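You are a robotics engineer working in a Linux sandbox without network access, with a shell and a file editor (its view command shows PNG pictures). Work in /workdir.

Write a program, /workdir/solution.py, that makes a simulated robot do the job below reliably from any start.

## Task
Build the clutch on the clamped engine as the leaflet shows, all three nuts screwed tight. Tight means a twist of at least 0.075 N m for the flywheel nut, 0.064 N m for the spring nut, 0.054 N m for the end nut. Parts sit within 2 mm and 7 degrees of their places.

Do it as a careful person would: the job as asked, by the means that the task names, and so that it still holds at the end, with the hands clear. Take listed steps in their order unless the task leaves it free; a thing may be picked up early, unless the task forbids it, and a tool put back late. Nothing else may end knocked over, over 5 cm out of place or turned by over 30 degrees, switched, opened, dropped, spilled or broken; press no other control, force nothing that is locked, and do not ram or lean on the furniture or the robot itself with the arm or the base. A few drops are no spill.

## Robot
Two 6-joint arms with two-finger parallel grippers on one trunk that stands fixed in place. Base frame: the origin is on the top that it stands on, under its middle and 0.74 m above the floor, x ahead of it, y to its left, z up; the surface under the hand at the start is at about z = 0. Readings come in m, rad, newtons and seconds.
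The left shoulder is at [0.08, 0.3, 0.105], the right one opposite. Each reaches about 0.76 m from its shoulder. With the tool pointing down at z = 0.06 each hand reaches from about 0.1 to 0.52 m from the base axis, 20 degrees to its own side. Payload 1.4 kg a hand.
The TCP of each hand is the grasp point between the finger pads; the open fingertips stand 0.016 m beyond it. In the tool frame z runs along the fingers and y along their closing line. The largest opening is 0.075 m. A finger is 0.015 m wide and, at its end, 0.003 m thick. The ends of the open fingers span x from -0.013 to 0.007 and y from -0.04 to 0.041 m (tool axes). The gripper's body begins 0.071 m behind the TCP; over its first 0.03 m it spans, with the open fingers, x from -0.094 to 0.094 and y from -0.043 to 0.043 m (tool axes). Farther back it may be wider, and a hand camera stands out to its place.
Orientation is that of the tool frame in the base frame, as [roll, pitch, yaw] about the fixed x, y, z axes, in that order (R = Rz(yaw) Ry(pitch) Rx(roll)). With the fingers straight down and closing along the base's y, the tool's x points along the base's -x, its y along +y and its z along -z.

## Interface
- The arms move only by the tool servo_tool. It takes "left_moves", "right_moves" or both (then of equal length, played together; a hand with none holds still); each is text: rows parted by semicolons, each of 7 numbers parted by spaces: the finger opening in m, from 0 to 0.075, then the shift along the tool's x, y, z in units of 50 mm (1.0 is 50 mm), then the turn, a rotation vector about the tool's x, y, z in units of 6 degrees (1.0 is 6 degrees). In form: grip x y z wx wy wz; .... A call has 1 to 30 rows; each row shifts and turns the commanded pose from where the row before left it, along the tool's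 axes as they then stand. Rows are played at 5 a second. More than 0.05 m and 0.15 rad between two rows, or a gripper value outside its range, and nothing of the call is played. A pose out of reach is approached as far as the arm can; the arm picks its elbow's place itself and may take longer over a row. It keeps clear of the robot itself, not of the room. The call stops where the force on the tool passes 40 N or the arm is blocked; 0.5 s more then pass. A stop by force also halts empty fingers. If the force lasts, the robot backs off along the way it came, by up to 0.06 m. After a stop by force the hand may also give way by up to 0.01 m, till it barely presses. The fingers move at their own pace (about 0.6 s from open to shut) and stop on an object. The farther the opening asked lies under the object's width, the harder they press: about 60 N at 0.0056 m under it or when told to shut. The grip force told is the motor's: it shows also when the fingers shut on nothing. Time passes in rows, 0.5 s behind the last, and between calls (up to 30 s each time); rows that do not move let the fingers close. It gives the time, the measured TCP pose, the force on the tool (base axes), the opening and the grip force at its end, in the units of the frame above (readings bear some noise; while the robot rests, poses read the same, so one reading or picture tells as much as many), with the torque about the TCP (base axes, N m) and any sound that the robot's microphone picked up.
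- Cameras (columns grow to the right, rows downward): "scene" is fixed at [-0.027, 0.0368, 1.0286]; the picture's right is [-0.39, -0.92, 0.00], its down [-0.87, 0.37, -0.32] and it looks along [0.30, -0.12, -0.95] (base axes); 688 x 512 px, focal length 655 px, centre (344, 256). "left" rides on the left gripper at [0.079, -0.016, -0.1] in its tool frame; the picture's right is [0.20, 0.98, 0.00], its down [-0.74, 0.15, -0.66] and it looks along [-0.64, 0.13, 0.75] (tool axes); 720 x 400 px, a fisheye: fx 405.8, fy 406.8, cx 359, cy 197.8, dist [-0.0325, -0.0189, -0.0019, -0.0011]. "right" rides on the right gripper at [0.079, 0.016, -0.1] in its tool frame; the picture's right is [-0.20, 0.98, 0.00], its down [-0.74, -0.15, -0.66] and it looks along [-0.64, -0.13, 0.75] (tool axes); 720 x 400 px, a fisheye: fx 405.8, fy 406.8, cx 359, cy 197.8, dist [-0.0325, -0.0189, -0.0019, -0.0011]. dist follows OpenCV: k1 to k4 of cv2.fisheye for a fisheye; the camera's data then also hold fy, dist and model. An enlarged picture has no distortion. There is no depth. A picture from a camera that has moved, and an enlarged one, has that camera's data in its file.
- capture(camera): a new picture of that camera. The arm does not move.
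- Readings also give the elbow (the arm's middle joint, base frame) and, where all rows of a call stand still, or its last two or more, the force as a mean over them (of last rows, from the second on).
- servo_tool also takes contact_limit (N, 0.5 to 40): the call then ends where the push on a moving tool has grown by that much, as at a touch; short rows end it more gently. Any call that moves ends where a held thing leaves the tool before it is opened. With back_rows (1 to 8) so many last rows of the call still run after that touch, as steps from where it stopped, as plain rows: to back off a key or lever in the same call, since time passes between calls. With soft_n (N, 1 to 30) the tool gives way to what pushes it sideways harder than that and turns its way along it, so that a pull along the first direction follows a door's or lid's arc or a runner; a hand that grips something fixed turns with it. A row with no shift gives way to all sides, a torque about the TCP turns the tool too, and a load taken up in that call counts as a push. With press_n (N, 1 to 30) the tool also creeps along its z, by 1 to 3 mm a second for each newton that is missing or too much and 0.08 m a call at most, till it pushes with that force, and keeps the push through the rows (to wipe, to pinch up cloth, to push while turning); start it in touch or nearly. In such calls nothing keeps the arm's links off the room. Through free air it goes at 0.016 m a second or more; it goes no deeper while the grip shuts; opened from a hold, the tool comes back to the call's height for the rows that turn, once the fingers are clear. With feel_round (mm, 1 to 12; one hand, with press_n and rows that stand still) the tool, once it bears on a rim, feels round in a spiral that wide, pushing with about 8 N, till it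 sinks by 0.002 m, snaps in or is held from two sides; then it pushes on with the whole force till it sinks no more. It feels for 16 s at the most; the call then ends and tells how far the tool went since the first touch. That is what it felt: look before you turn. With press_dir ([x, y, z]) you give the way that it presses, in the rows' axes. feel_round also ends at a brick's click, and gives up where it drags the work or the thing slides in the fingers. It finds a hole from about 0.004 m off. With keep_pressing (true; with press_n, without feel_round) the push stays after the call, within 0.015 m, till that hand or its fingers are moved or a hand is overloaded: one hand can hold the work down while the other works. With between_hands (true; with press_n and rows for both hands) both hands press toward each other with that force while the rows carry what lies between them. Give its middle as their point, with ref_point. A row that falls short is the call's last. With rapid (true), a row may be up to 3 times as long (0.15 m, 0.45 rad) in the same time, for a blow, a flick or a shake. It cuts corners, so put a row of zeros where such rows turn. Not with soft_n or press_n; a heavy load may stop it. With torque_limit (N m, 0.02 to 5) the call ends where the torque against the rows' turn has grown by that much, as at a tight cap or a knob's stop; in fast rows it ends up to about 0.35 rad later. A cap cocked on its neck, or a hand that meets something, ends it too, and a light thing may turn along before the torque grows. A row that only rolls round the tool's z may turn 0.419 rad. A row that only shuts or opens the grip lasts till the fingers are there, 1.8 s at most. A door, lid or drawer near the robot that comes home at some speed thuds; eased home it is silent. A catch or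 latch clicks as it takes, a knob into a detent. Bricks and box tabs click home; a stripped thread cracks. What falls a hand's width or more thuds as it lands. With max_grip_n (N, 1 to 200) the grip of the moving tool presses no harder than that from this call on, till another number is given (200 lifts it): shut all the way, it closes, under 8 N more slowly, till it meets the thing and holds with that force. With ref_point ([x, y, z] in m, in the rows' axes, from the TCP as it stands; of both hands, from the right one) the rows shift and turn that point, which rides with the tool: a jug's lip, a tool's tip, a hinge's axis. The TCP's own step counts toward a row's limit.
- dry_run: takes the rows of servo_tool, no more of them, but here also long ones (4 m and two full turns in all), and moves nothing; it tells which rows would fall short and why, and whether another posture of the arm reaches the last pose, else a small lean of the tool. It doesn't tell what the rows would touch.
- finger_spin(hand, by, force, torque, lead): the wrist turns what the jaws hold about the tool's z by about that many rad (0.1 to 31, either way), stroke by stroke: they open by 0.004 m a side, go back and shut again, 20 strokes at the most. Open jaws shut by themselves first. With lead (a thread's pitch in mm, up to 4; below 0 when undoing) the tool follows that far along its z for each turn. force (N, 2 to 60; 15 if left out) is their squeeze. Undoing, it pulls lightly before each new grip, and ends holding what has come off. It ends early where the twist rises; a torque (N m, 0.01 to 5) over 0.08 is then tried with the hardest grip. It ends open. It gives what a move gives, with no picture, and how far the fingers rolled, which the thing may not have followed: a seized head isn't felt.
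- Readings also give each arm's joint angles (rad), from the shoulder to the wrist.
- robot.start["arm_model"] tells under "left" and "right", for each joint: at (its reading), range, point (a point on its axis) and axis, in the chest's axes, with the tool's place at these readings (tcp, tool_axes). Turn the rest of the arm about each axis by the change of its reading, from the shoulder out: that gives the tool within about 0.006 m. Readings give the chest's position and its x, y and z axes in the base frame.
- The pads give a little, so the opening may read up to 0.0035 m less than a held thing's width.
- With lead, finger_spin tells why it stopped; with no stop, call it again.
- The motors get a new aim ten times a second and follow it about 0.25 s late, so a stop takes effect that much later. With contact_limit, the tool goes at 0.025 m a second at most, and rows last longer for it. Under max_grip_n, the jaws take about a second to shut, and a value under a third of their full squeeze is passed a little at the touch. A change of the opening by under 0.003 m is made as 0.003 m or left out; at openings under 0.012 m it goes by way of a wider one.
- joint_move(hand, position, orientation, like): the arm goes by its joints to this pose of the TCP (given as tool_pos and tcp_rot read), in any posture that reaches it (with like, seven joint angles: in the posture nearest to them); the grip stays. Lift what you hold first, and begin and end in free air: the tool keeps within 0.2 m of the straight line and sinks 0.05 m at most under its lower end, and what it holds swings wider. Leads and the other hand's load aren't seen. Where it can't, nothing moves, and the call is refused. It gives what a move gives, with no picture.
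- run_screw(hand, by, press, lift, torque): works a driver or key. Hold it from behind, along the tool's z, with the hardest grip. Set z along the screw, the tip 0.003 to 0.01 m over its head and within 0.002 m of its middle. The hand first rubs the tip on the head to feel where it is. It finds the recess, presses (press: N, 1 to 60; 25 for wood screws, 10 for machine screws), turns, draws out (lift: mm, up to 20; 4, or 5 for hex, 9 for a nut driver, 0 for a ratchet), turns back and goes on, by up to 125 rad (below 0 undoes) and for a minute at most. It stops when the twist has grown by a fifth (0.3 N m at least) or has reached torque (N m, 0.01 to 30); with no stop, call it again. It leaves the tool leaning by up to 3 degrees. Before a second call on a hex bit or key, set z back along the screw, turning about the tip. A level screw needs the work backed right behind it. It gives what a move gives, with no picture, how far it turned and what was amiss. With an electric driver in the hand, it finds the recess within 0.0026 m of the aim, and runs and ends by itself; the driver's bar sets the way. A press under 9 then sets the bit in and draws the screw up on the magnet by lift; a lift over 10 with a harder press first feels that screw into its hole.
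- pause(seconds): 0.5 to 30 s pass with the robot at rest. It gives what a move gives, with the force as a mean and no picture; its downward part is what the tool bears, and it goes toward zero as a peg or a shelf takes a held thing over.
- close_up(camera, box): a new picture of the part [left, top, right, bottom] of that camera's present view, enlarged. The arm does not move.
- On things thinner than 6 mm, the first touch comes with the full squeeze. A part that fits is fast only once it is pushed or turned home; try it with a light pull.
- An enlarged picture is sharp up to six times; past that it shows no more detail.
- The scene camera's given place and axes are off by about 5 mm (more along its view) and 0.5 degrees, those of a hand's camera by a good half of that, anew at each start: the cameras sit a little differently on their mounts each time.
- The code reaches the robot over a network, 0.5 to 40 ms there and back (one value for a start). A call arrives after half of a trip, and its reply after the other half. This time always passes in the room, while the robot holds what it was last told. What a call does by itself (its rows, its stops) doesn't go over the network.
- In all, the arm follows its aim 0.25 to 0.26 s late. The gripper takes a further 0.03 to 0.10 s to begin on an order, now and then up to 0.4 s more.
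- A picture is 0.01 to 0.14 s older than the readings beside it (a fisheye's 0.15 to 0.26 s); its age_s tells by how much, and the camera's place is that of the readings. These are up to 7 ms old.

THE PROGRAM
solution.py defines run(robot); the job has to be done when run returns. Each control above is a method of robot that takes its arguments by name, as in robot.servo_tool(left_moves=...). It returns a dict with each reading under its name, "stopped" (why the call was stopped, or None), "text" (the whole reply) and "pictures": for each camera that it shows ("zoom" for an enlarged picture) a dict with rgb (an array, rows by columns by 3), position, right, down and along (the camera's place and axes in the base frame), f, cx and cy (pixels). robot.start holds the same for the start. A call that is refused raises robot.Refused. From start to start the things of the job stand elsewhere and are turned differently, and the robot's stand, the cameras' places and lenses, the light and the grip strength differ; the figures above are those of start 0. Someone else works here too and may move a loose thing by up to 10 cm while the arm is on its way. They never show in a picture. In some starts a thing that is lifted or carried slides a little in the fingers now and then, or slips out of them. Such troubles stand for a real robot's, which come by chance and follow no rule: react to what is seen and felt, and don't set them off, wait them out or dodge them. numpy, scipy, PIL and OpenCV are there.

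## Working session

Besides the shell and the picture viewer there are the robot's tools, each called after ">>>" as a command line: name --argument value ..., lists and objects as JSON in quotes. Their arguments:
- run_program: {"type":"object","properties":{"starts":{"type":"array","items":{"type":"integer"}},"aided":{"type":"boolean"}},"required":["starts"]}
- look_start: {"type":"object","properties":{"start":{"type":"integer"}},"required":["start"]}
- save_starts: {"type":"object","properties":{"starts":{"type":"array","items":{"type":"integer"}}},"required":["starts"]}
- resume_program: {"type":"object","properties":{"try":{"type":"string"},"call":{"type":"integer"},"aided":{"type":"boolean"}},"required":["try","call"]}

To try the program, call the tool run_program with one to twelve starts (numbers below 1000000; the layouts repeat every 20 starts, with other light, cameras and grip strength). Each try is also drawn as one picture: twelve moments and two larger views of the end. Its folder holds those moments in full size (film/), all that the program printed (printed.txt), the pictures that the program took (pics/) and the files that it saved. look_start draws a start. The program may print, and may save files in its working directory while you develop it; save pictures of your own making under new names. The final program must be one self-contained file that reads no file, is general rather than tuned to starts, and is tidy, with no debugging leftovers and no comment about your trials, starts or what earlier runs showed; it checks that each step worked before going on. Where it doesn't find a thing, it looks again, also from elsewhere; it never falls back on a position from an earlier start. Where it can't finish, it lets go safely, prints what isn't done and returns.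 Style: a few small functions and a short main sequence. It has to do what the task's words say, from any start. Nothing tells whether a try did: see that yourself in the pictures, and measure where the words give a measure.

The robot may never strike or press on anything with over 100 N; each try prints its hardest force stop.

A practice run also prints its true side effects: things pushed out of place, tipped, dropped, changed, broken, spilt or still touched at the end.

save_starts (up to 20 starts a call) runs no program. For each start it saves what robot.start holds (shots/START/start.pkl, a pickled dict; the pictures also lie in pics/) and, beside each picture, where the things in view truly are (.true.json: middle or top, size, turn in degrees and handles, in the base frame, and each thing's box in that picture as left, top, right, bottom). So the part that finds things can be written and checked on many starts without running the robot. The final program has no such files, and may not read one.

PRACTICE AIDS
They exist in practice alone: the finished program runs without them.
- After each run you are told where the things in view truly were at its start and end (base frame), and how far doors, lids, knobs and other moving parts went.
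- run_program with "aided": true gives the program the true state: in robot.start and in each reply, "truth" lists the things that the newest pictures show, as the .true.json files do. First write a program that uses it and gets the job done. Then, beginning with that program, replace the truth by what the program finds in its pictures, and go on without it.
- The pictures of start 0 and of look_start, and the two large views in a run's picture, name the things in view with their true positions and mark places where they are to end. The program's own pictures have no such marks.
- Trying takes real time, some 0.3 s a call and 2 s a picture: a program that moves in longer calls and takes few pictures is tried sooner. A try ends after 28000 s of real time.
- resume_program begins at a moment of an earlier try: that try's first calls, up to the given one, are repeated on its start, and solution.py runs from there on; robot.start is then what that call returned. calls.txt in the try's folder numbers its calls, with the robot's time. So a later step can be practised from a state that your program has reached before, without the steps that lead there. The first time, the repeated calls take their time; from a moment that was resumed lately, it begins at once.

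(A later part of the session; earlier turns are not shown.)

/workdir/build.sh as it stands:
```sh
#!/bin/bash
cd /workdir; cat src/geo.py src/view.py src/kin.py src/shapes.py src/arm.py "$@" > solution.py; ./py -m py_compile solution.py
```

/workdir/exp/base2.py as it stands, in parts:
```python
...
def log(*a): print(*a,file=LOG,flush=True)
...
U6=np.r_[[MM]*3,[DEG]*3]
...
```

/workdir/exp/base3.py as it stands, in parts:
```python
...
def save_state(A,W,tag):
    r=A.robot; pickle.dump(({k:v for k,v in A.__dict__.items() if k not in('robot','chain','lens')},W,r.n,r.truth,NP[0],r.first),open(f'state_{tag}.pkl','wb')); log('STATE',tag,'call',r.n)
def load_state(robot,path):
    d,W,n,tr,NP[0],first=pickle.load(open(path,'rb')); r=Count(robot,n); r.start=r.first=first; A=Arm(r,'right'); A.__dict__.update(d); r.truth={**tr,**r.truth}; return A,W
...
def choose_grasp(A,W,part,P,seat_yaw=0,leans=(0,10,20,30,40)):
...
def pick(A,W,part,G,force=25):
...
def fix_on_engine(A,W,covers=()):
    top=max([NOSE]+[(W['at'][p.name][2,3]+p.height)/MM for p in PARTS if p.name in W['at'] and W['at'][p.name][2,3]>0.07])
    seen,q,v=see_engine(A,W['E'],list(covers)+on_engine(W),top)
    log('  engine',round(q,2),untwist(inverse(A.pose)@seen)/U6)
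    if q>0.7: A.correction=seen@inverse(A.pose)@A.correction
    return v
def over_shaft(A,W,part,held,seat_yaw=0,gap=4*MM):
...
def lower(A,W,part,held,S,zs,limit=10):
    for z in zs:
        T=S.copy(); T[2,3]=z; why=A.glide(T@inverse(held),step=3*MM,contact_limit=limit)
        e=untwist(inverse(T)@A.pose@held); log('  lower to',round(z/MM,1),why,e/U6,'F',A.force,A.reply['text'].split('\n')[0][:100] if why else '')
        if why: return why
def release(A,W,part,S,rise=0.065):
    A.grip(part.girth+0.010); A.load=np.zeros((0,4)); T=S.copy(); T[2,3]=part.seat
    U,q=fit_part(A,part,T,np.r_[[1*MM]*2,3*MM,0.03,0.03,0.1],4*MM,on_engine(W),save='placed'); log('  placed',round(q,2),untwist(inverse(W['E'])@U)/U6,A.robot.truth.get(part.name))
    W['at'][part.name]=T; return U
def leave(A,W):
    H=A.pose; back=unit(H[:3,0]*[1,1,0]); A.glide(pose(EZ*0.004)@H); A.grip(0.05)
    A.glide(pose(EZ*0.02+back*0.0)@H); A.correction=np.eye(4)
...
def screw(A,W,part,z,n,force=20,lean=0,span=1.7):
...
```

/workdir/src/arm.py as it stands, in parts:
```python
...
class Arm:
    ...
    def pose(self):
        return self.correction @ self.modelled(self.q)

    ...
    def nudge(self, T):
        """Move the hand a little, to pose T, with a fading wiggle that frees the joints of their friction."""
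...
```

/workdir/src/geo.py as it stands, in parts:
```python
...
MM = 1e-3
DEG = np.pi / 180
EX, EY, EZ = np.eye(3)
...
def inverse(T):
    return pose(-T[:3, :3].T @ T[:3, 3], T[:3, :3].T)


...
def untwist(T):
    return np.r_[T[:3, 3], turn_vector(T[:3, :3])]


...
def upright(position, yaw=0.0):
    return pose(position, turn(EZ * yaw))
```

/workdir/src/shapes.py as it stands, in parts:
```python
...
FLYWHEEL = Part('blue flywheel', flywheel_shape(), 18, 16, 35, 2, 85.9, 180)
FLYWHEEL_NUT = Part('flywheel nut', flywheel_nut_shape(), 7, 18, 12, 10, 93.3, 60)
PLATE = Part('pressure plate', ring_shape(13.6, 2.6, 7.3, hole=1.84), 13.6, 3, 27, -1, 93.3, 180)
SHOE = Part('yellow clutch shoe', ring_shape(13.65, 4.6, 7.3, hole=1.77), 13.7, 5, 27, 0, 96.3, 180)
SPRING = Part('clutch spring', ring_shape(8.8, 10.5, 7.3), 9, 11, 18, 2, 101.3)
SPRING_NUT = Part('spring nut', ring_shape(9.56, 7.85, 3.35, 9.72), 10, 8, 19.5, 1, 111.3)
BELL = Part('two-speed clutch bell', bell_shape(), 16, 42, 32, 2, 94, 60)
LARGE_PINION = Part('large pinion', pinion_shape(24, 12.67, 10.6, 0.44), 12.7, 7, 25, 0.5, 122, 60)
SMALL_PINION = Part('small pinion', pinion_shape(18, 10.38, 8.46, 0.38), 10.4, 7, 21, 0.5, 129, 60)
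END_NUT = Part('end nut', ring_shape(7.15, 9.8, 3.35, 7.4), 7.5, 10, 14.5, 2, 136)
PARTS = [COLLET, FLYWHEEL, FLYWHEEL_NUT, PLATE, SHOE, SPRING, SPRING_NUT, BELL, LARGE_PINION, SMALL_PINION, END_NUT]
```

>>> resume_program --try "013_start0" --call 81 --aided true

```text
start 0: the program ran to its end; ended at 490 s after 186 calls; force stops 0; side effects: none; picture: runs/020_start0/film.png
truly, at the start (base frame, m): brass collet middle [0.295, 0.071, 0.021], turned -65.0 degrees; blue flywheel middle [0.413, -0.06, 0.008], turned -106.0 degrees; pressure plate middle [0.295, 0.019, 0.019], turned 10.0 degrees; yellow clutch shoe middle [0.186, -0.234, 0.02], turned 26.0 degrees; clutch spring middle [0.256, 0.089, 0.005], turned -136.0 degrees; two-speed clutch bell middle [0.191, 0.039, 0.021], turned 110.0 degrees; large pinion middle [0.285, -0.249, 0.021], turned 126.0 degrees; small pinion middle [0.395, 0.019, 0.021], turned 160.0 degrees; flywheel nut middle [0.349, -0.423, 0.007], turned 171.0 degrees; spring nut middle [0.235, -0.241, 0.021], turned -99.0 degrees; end nut middle [0.345, 0.071, 0.022], turned -90.0 degrees; short coil spring middle [0.379, 0.238, 0.032], turned 120.0 degrees; thin spring collar middle [0.379, 0.288, 0.013], turned -90.0 degrees; thick spring collar middle [0.427, 0.288, 0.016], turned -90.0 degrees; long coil spring middle [0.427, 0.238, 0.034], turned -20.0 degrees; spring cup middle [0.379, 0.338, 0.015], turned -90.0 degrees
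truly, at the end (base frame, m): blue flywheel middle [0.336, -0.129, 0.094], turned -112.0 degrees; pressure plate middle [0.295, 0.019, 0.019], turned 10.0 degrees; yellow clutch shoe middle [0.186, -0.234, 0.02], turned 26.0 degrees; clutch spring middle [0.256, 0.089, 0.005], turned -136.0 degrees; two-speed clutch bell middle [0.191, 0.039, 0.021], turned 110.0 degrees; large pinion middle [0.285, -0.249, 0.021], turned 126.0 degrees; small pinion middle [0.395, 0.019, 0.021], turned 160.0 degrees; flywheel nut middle [0.335, -0.13, 0.103], turned 150.0 degrees; spring nut middle [0.235, -0.241, 0.021], turned -99.0 degrees; end nut middle [0.345, 0.071, 0.022], turned -90.0 degrees; short coil spring middle [0.379, 0.238, 0.032], turned 120.0 degrees; thin spring collar middle [0.379, 0.288, 0.013], turned -90.0 degrees; thick spring collar middle [0.427, 0.288, 0.016], turned -90.0 degrees; long coil spring middle [0.427, 0.238, 0.034], turned -20.0 degrees; spring cup middle [0.379, 0.338, 0.015], turned -90.0 degrees; spring cup middle [0.427, 0.338, 0.015], turned -90.0 degrees
```

```bash
cd /workdir && cat $(ls -d runs/* | tail -1)/log.txt | grep -v "  engine\|  off\|  at \|  near" | cut -c1-230
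```

```text
lying 0.652635931968689 [ 351.58 -418.94    7.89] [-0.38 -0.92 -0.05]
move with -20
  above 0.75 [ 0.85 -2.52 -3.33  0.49  2.15 -0.92]
  width 0.0127 16.1 [-0.11  0.21  0.05]
  held 0.66 moved [-0.92 -0.79  0.01 -0.88  1.04 -2.59] y 0.41 axis y -1.21
lay at 0.30216967435208164 [ 0.37 -0.34  0.01] [-0.79 -0.61 -0.05]
  held 0.68 moved [-0.31 -0.04  0.3   0.13  1.75  0.7 ] y 0.46 axis y -1.49
down [-1.27  0.9  -0.58 -0.01  0.23  0.08] [1.27 0.17 2.13]
  held 0.57 moved [-0.83 -0.3   0.37 -0.51  1.9  -4.07] y 0.75 axis y -2.08
lying 0.6967901587486267 [ 366.42 -338.77    7.42] [-0.78 -0.62 -0.08]
stand with 44
  above 0.77 [-1.35  0.    1.28 -0.35 -1.22  0.37]
  width 0.0114 17.9 [-0.03  0.35  0.4 ]
  held 0.78 moved [ 0.28  0.22 -0.46 -0.44  0.33 -2.61] y 0.28 axis y -0.58
spot [ 0.34 -0.39  0.  ] tilt 14.870202129705653
  held 0.82 moved [-0.05 -0.05  0.24 -0.15 -0.28 -0.49] y 0.36 axis y -0.54
down [ 0.33  1.25  0.52  0.24 -0.02  0.18] [-0.01 -0.5   2.09]
  held 0.8 moved [ 0.06  0.14  0.25  0.47 -0.7   1.91] y 0.26 axis y 0.21
stood 0.7164556384086609 [ 347.56 -387.81    4.15   -1.15   -0.03   48.02] {'name': 'flywheel nut', 'centre': [0.349, -0.388, 0.009], 'size': [0.014, 0.014, 0.018], 'yaw': 113.0, 'tilt': 0, 'foot_top_z': [0.0, 0.018]}
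STATE stood call 135
flywheel nut grasp yaw/lean 299.99999999999994 20.0
  above 0.75 [-1.32 -3.48  0.82  0.2   0.9   5.  ]
  width 0.0108 25.4 [-0.22  0.22 -0.12]
  held 0.6 moved [-0.08  0.61  1.28 -1.78 -0.73  0.21] y 0.27 axis y 0.15
  held 0.56 moved [ 0.    0.03 -0.03  0.24  0.06 -0.1 ] y 0.28 axis y 0.09
  lower to 142.0 None [ 0.31 -0.53  1.47 -0.09  0.14 -0.02] F [1.4 0.9 0.7] 
  lower to 120.0 None [-0.63 -0.58  0.43  0.36  0.15 -0.19] F [1.2 1.2 0.8] 
  lower to 100.0 None [-0.24 -0.48  0.2   0.26  0.1  -0.19] F [1.2 1.4 1.1] 
  lower to 95.0 None [-0.33 -0.3   3.87 -0.07 -0.23 -0.15] F [1.9 2.  5.3] 
  placed 0.74 [ 0.05  0.04 98.7  -0.31 -0.85 89.77] {'name': 'flywheel nut', 'centre': [0.335, -0.13, 0.108], 'size': [0.014, 0.014, 0.018], 'yaw': 150.0, 'tilt': 0, 'foot_top_z': [0.099, 0.117]}
STATE fnut call 170
  learn 0.78 [ 1.82 -0.02 -0.17 -0.1   0.12 -0.13]
0 None 0.0107 lag -0.64 tz 0.07 [] | fit 0.54 [-0.15 -0.06 99.  ] -39.0 [0.099, 0.117] fly -112.0
1 None 0.0107 lag -0.26 tz 0.04 [] | fit 0.81 [-0.4   1.45 98.51] 128.0 [0.098, 0.116] fly -112.0
2 None 0.0109 lag -0.77 tz 0.09 [] | fit 0.82 [-1.05  0.88 97.56] -66.0 [0.098, 0.116] fly -112.0
3 None 0.0107 lag -0.82 tz 0.09 [] | fit 0.86 [-1.18  1.94 97.3 ] 101.0 [0.097, 0.115] fly -112.0
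4 None 0.0107 lag -0.31 tz 0.09 [] | fit 0.79 [-0.88  1.63 97.34] -94.0 [0.097, 0.115] fly -112.0
5 None 0.0108 lag -0.71 tz 0.09 [] | fit 0.83 [-1.1   1.21 96.53] 74.0 [0.097, 0.115] fly -112.0
6 None 0.0108 lag -0.32 tz 0.06 [] | fit 0.78 [-0.95  1.26 96.21] -121.0 [0.096, 0.114] fly -112.0
7 None 0.0107 lag -0.42 tz 0.03 [] | fit 0.81 [-0.92  1.59 95.1 ] 45.0 [0.096, 0.114] fly -112.0
8 None 0.0108 lag -0.66 tz 0.1 [] | fit 0.82 [-0.89  1.29 94.86] -146.0 [0.095, 0.113] fly -112.0
9 None 0.0108 lag -0.61 tz 0.04 [] | fit 0.7 [-1.27  1.54 95.15] 18.0 [0.095, 0.113] fly -112.0
10 None 0.0107 lag -0.55 tz 0.06 [] | fit 0.79 [-1.38  2.02 93.92] -175.0 [0.094, 0.112] fly -112.0
11 None 0.0107 lag -1.05 tz 0.19 [] | fit 0.57 [-1.16  2.39 94.27] 150.0 [0.094, 0.112] fly -112.0
12 None 0.0107 lag -1.34 tz 0.19 [] | fit 0.56 [-1.01  1.86 93.98] 150.0 [0.094, 0.112] fly -112.0
STATE fnut_tight call 267
```

```bash
cd /workdir && sed -i "s/12, 10, 93.3, 60/12, 10, 94, 60/; s/27, -1, 93.3, 180/27, -1, 94, 180/; s/27, 0, 96.3, 180/27, 0, 97, 180/; s/18, 2, 101.3)/18, 2, 102)/; s/19.5, 1, 111.3)/19.5, 1, 113)/; s/32, 2, 94, 60/32, 2, 95, 60/; s/25, 0.5, 122, 60/25, 0.5, 123, 60/; s/21, 0.5, 129, 60/21, 0.5, 130, 60/; s/14.5, 2, 136)/14.5, 2, 137)/" src/shapes.py && cat > exp/e13.py <<'EOF'
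def run(robot):
    A,W=load_state(robot,'/workdir/runs/020_start0/state_fnut_tight.pkl'); T=A.robot.truth
    W['at'][FLYWHEEL.name]=W['E']@upright(EZ*0.0859,-112*DEG)
    for part in PARTS[3:]:
        sy=T['blue flywheel']['yaw']*DEG if part in(PLATE,SHOE) else T[BELL.name]['yaw']*DEG
        G=choose_grasp(A,W,part,W['at'][part.name],sy); held=pick(A,W,part,G)
        S,held=over_shaft(A,W,part,held,sy)
        if part in(PLATE,SHOE,LARGE_PINION,SMALL_PINION):
            z=0.105 if part in(PLATE,SHOE) else 0.139
            lower(A,W,part,held,S,[z]); S[2,3]=z
            for k in range(4):
                A.nudge(S@inverse(held)); fix_on_engine(A,W,[(part.shape,A.pose@held)]); e=untwist(inverse(S)@A.pose@held); log('  off',e/U6)
                if np.hypot(*e[:2])<0.4*MM: break
            lower(A,W,part,held,S,[part.seat+0.004,part.seat-0.003])
        else: lower(A,W,part,held,S,[0.142,0.135,part.seat+0.004,part.seat-0.003] if part is not END_NUT else [0.142,0.138])
        U=release(A,W,part,S); W['at'][part.name]=W['E']@upright(EZ*T[part.name]['foot_top_z'][0],T[part.name]['yaw']*DEG)
        if part in(SPRING_NUT,END_NUT):
            del W['at'][part.name]; save_state(A,W,'loose_'+part.name.split()[0])
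            screw(A,W,part,T[part.name]['foot_top_z'][0],20,30,0 if part is SPRING_NUT else 0.1)
        leave(A,W); save_state(A,W,part.name.replace(' ','_'))
EOF
./build.sh exp/base2.py exp/base3.py exp/e13.py
```

```text
(no output)
```

>>> resume_program --try "020_start0" --call 267 --aided true

```text
start 0: the program crashed; ended at 935 s after 239 calls; force stops 0; side effects: none; picture: runs/021_start0/film.png
truly, at the start (base frame, m): brass collet middle [0.295, 0.071, 0.021], turned -65.0 degrees; blue flywheel middle [0.413, -0.06, 0.008], turned -106.0 degrees; pressure plate middle [0.295, 0.019, 0.019], turned 10.0 degrees; yellow clutch shoe middle [0.186, -0.234, 0.02], turned 26.0 degrees; clutch spring middle [0.256, 0.089, 0.005], turned -136.0 degrees; two-speed clutch bell middle [0.191, 0.039, 0.021], turned 110.0 degrees; large pinion middle [0.285, -0.249, 0.021], turned 126.0 degrees; small pinion middle [0.395, 0.019, 0.021], turned 160.0 degrees; flywheel nut middle [0.349, -0.423, 0.007], turned 171.0 degrees; spring nut middle [0.235, -0.241, 0.021], turned -99.0 degrees; end nut middle [0.345, 0.071, 0.022], turned -90.0 degrees; short coil spring middle [0.379, 0.238, 0.032], turned 120.0 degrees; thin spring collar middle [0.379, 0.288, 0.013], turned -90.0 degrees; thick spring collar middle [0.427, 0.288, 0.016], turned -90.0 degrees; long coil spring middle [0.427, 0.238, 0.034], turned -20.0 degrees; spring cup middle [0.379, 0.338, 0.015], turned -90.0 degrees
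truly, at the end (base frame, m): blue flywheel middle [0.336, -0.13, 0.094], turned -112.0 degrees; pressure plate middle [0.335, -0.13, 0.095], turned 69.0 degrees; yellow clutch shoe middle [0.335, -0.13, 0.099], turned 69.0 degrees; clutch spring middle [0.104, -0.209, 0.009], turned -4.0 degrees; two-speed clutch bell middle [0.191, 0.039, 0.021], turned 110.0 degrees; large pinion middle [0.285, -0.249, 0.021], turned 126.0 degrees; small pinion middle [0.396, 0.019, 0.021], turned 160.0 degrees; flywheel nut middle [0.335, -0.13, 0.103], turned 142.0 degrees; spring nut middle [0.335, -0.13, 0.117], turned -75.0 degrees; end nut middle [0.345, 0.07, 0.022], turned -90.0 degrees; short coil spring middle [0.379, 0.238, 0.032], turned 120.0 degrees; thin spring collar middle [0.379, 0.288, 0.013], turned -90.0 degrees; thick spring collar middle [0.427, 0.288, 0.016], turned -90.0 degrees; long coil spring middle [0.427, 0.238, 0.034], turned -20.0 degrees; spring cup middle [0.379, 0.338, 0.015], turned -90.0 degrees; spring cup middle [0.427, 0.338, 0.015], turned -90.0 degrees
Traceback (most recent call last):
  File "solution.py", line 1053, in run
    G=choose_grasp(A,W,part,W['at'][part.name],sy); held=pick(A,W,part,G)
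                                                         ~~~~^^^^^^^^^^^^
  File "solution.py", line 899, in pick
    A.travel(pose(EZ*0.03)@P@G,obstacles(W)); A.grip(A.opening)
    ~~~~~~~~^^^^^^^^^^^^^^^^^^^^^^^^^^^^^^^^
  File "solution.py", line 761, in travel
    raise Trouble('there is no free way to a pose')
<run_path>.Trouble: there is no free way to a pose
```

```bash
cd /workdir && cat $(ls -d runs/* | tail -1)/log.txt | grep -v "  engine\|  off\|  at \|  near" | sed "s/'name.*'yaw'//" | cut -c1-170
```

```text
pressure plate grasp yaw/lean 330.0 10.0
  above 0.89 [ 0.78 -1.08  0.94  0.16 -0.19  0.11]
  width 0.0264 22.6 [-0.35 -0.1   0.14]
  held 0.79 moved [ 0.66 -0.18  0.37  0.23 -0.25 -0.08] y 0.27 axis y -0.4
  held 0.8 moved [ 0.02 -0.03 -0.05  0.   -0.11  0.05] y 0.25 axis y -0.45
  lower to 105.0 None [-0.53 -0.5   0.51  0.12 -0.11  0.02] F [0.8 0.5 1.8] 
  lower to 98.0 None [-0.01  0.56  4.13 -0.31 -0.25  0.25] F [-2.3 -1.3  0.3] 
  lower to 91.0 None [-0.13  0.54 10.78 -0.6  -0.88  0.21] F [-0.3  0.3  7.2] 
  placed 0.84 [ 0.7  -0.3  93.96 -0.17 -0.15 68.26] {: 68.0, 'tilt': 0, 'foot_top_z': [0.094, 0.097]}
STATE pressure_plate call 305
yellow clutch shoe grasp yaw/lean 330.0 10.0
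  above 0.95 [ 0.2  -1.92  0.14  0.04  0.19  0.07]
  width 0.0264 23.1 [ 1.04  0.07 -0.04]
  held 0.81 moved [ 0.6   0.35 -0.03 -1.05  0.01  0.37] y 0.19 axis y 1.13
  held 0.83 moved [-0.41  0.37  0.63  0.35  0.03  0.08] y 0.3 axis y 0.85
  lower to 105.0 None [ 0.51  0.4  -1.41  0.36  0.2   0.1 ] F [2.  0.4 0.4] 
  lower to 101.0 None [ 0.45  0.08  0.74 -0.02 -0.05 -0.07] F [1.4 1.5 0.6] 
  lower to 94.0 None [ 0.37 -0.65  3.23 -0.27 -0.24 -0.2 ] F [0.3 0.6 2.6] 
  placed 0.83 [ 0.76  0.97 96.95  0.12 -0.49 68.87] {: 68.0, 'tilt': 0, 'foot_top_z': [0.097, 0.102]}
STATE yellow_clutch_shoe call 342
clutch spring grasp yaw/lean 135.0 10.0
  above 0.52 [-2.46  3.2  -2.6  -0.65 -1.64 -0.67]
  width 0.0166 21.8 [-1.79 -2.53  2.74]
  held 0.46 moved [-1.75  0.05 -0.96 -2.14 -0.18 -0.01] y -0.08 axis y -1.01
  held 0.44 moved [-0.69  0.61 -0.78 -0.34  1.11  0.  ] y -0.11 axis y -2.03
  lower to 142.0 None [ 0.52 -1.79 -1.76 -0.41 -0.41  0.25] F [3.3 1.1 3. ] 
  lower to 135.0 None [ 0.77 -0.88  4.34  0.22  0.24  0.14] F [2.2 1.  6.2] 
  lower to 106.0 stopped in row 10 (right hand): the force on the tool changed by as much as was asked; the commanded pose now lies on the row's line, as far along as the
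  placed 0.26 [  -1.01    2.16  103.45   -3.86   -0.29 -104.98] {: -4.0, 'tilt': 90, 'foot_top_z': [-0.003, 0.021]}
STATE clutch_spring call 380
spring nut grasp yaw/lean 105.0 10.0
  above 0.72 [ 2.02  2.23 -1.16 -0.23 -0.24 -0.  ]
  width 0.0189 19.8 [ 0.09 -0.13  0.27]
  held 0.93 moved [-0.42 -0.66  0.37  0.2   0.04  0.  ] y 0.2 axis y 0.13
  held 0.94 moved [-0.05  0.1  -0.16  0.06  0.35 -0.  ] y 0.2 axis y -0.2
  lower to 142.0 None [ 0.17  0.45 -0.74 -0.21 -0.    0.15] F [2.2 0.5 1.1] 
  lower to 135.0 None [ 0.51  0.78 -0.96 -0.07 -0.08  0.02] F [1.3 0.9 1. ] 
  lower to 117.0 None [-0.36  0.45  0.78  0.02  0.05  0.04] F [-0.7 -1.3  0.7] 
  lower to 110.0 stopped in row 3 (right hand): the force on the tool changed by as much as was asked; the commanded pose now lies on the row's line, as far along as the 
  placed 0.85 [  0.26   0.2  117.69  -0.28  -0.26 -74.99] {: -75.0, 'tilt': 0, 'foot_top_z': [0.118, 0.126]}
STATE loose_spring call 409
  learn 0.8 [ 0.71  0.01  0.1   0.03  0.06 -0.08]
0 None 0.0187 lag -0.67 tz 0.08 [] | fit 0.71 [ -1.48   1.62 116.95] 91.0 [0.118, 0.126] fly -112.0
1 None 0.0189 lag -0.57 tz 0.04 [] | fit 0.68 [ -0.5    2.08 117.2 ] -101.0 [0.117, 0.125] fly -112.0
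2 None 0.0189 lag -0.56 tz 0.09 [] | fit 0.69 [ -1.1    1.34 116.57] 64.0 [0.117, 0.125] fly -112.0
3 None 0.0186 lag -0.62 tz 0.05 [] | fit 0.73 [  0.38   0.62 115.82] -129.0 [0.117, 0.125] fly -112.0
4 None 0.0187 lag -0.78 tz 0.08 [] | fit 0.7 [ -0.66   1.42 115.92] 38.0 [0.116, 0.124] fly -112.0
5 None 0.0189 lag -0.44 tz 0.08 [] | fit 0.67 [ -0.79   1.33 115.14] -157.0 [0.116, 0.124] fly -112.0
6 None 0.0187 lag -0.62 tz 0.08 [] | fit 0.68 [ -0.6    1.17 114.95] 10.0 [0.115, 0.123] fly -112.0
7 None 0.0186 lag -0.68 tz 0.04 [] | fit 0.71 [ -0.6    0.69 114.55] 176.0 [0.115, 0.123] fly -112.0
8 None 0.0189 lag -0.86 tz 0.09 [] | fit 0.69 [ -0.92   0.51 114.33] -17.0 [0.114, 0.122] fly -112.0
9 None 0.0187 lag -0.55 tz 0.06 [] | fit 0.69 [ -0.71   1.34 113.64] 148.0 [0.114, 0.122] fly -112.0
10 None 0.0186 lag -0.56 tz 0.08 [] | fit 0.69 [ -0.61   1.41 113.69] -46.0 [0.113, 0.121] fly -112.0
11 None 0.0189 lag -1.75 tz 0.25 [] | fit 0.74 [  0.14   0.15 113.22] -75.0 [0.113, 0.121] fly -112.0
12 None 0.0187 lag -1.71 tz 0.29 [] | fit 0.72 [ -0.76   1.14 113.23] -75.0 [0.113, 0.121] fly -112.0
STATE spring_nut call 506
two-speed clutch bell grasp yaw/lean 315.0 10.0
```

```bash
cd /workdir && ls -la . src exp && wc -l src/*.py exp/*.py && cat build.sh py
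```

```text
.:
total 128
drwxr-xr-x 10 agent agent  4096 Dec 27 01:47 .
drwxr-xr-x 22 root  root   4096 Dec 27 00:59 ..
drwxr-xr-x  2 agent agent  4096 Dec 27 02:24 __pycache__
-rw-r--r--  1 agent agent  2140 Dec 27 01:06 arm0.py
-rwxr-xr-x  1 agent agent   139 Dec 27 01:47 build.sh
-rw-r--r--  1 agent agent  1431 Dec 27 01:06 cam.py
-rw-r--r--  1 agent agent  4272 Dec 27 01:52 dev.py
drwxr-xr-x  2 agent agent  4096 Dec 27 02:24 exp
-rw-r--r--  1 agent agent  1526 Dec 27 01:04 kin.py
-rw-r--r--  1 agent agent   808 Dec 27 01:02 mont.py
drwxr-xr-x  2 agent agent  4096 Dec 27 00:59 pics
-rwxr-xr-x  1 agent agent    88 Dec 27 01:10 py
drwxr-xr-x 25 agent agent  4096 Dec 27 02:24 runs
drwxr-xr-x 22 agent agent  4096 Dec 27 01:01 shots
-rw-r--r--  1 agent agent 54290 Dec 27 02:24 solution.py
drwxr-xr-x  2 agent agent  4096 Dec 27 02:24 src
drwxr-xr-x  3 agent agent  4096 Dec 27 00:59 start0
drwxr-xr-x  2 agent agent  4096 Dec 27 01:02 v

exp:
total 220
drwxr-xr-x  2 agent agent  4096 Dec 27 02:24 .
drwxr-xr-x 10 agent agent  4096 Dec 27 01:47 ..
-rw-r--r--  1 agent agent  2900 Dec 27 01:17 base.py
-rw-r--r--  1 agent agent  2772 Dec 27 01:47 base2.py
-rw-r--r--  1 agent agent 14293 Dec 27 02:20 base3.py
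-rw-r--r--  1 agent agent  2152 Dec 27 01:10 cal_engine.py
-rw-r--r--  1 agent agent  1331 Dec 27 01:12 cal_engine2.py
-rw-r--r--  1 agent agent  3305 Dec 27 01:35 cal_fing.py
-rw-r--r--  1 agent agent  4119 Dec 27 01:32 cal_parts.py
-rw-r--r--  1 agent agent  1621 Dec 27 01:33 cal_parts2.py
-rw-r--r--  1 agent agent  1353 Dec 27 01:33 cal_parts3.py
-rw-r--r--  1 agent agent  1410 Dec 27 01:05 e1.py
-rw-r--r--  1 agent agent  1052 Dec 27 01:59 e10.py
-rw-r--r--  1 agent agent  1054 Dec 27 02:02 e11.py
-rw-r--r--  1 agent agent   742 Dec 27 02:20 e12.py
-rw-r--r--  1 agent agent  1394 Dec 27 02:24 e13.py
-rw-r--r--  1 agent agent  1115 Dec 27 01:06 e2.py
-rw-r--r--  1 agent agent  1015 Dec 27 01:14 e3.py
-rw-r--r--  1 agent agent  1232 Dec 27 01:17 e4.py
-rw-r--r--  1 agent agent  1509 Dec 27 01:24 e5.py
-rw-r--r--  1 agent agent  1513 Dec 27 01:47 e6.py
-rw-r--r--  1 agent agent   377 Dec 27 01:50 e7.py
-rw-r--r--  1 agent agent   450 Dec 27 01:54 e8.py
-rw-r--r--  1 agent agent  1025 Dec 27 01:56 e9.py
-rw-r--r--  1 agent agent  1402 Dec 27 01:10 eng_T.pkl
-rw-r--r--  1 agent agent  2101 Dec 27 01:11 eng_T2.pkl
-rw-r--r--  1 agent agent  2101 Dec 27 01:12 eng_T3.pkl
-rw-r--r--  1 agent agent  1641 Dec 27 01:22 fit_arm.py
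-rw-r--r--  1 agent agent   780 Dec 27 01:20 fit_poses.py
-rw-r--r--  1 agent agent   865 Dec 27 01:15 grid.py
-rw-r--r--  1 agent agent 73805 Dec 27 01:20 poses.pkl
-rw-r--r--  1 agent agent   545 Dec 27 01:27 showparts.py
-rw-r--r--  1 agent agent   582 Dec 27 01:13 top.py

src:
total 52
drwxr-xr-x  2 agent agent  4096 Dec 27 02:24 .
drwxr-xr-x 10 agent agent  4096 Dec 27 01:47 ..
-rw-r--r--  1 agent agent 11017 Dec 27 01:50 arm.py
-rw-r--r--  1 agent agent  1570 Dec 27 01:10 geo.py
-rw-r--r--  1 agent agent  6017 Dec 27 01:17 kin.py
-rw-r--r--  1 agent agent  6149 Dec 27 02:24 shapes.py
-rw-r--r--  1 agent agent 11078 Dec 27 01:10 view.py
  204 src/arm.py
   76 src/geo.py
  123 src/kin.py
  160 src/shapes.py
  226 src/view.py
   48 exp/base.py
   44 exp/base2.py
  214 exp/base3.py
   42 exp/cal_engine.py
   23 exp/cal_engine2.py
   47 exp/cal_fing.py
   68 exp/cal_parts.py
   19 exp/cal_parts2.py
   19 exp/cal_parts3.py
   36 exp/e1.py
   13 exp/e10.py
   14 exp/e11.py
   11 exp/e12.py
   20 exp/e13.py
   22 exp/e2.py
   22 exp/e3.py
   20 exp/e4.py
   23 exp/e5.py
   24 exp/e6.py
    7 exp/e7.py
    8 exp/e8.py
   12 exp/e9.py
   25 exp/fit_arm.py
   18 exp/fit_poses.py
   14 exp/grid.py
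   11 exp/showparts.py
   11 exp/top.py
 1624 total
#!/bin/bash
cd /workdir; cat src/geo.py src/view.py src/kin.py src/shapes.py src/arm.py "$@" > solution.py; ./py -m py_compile solution.py
#!/bin/bash
cd /workdir; PYTHONPATH=$PYTHONPATH:/workdir:/workdir/exp exec python3 "$@"
```

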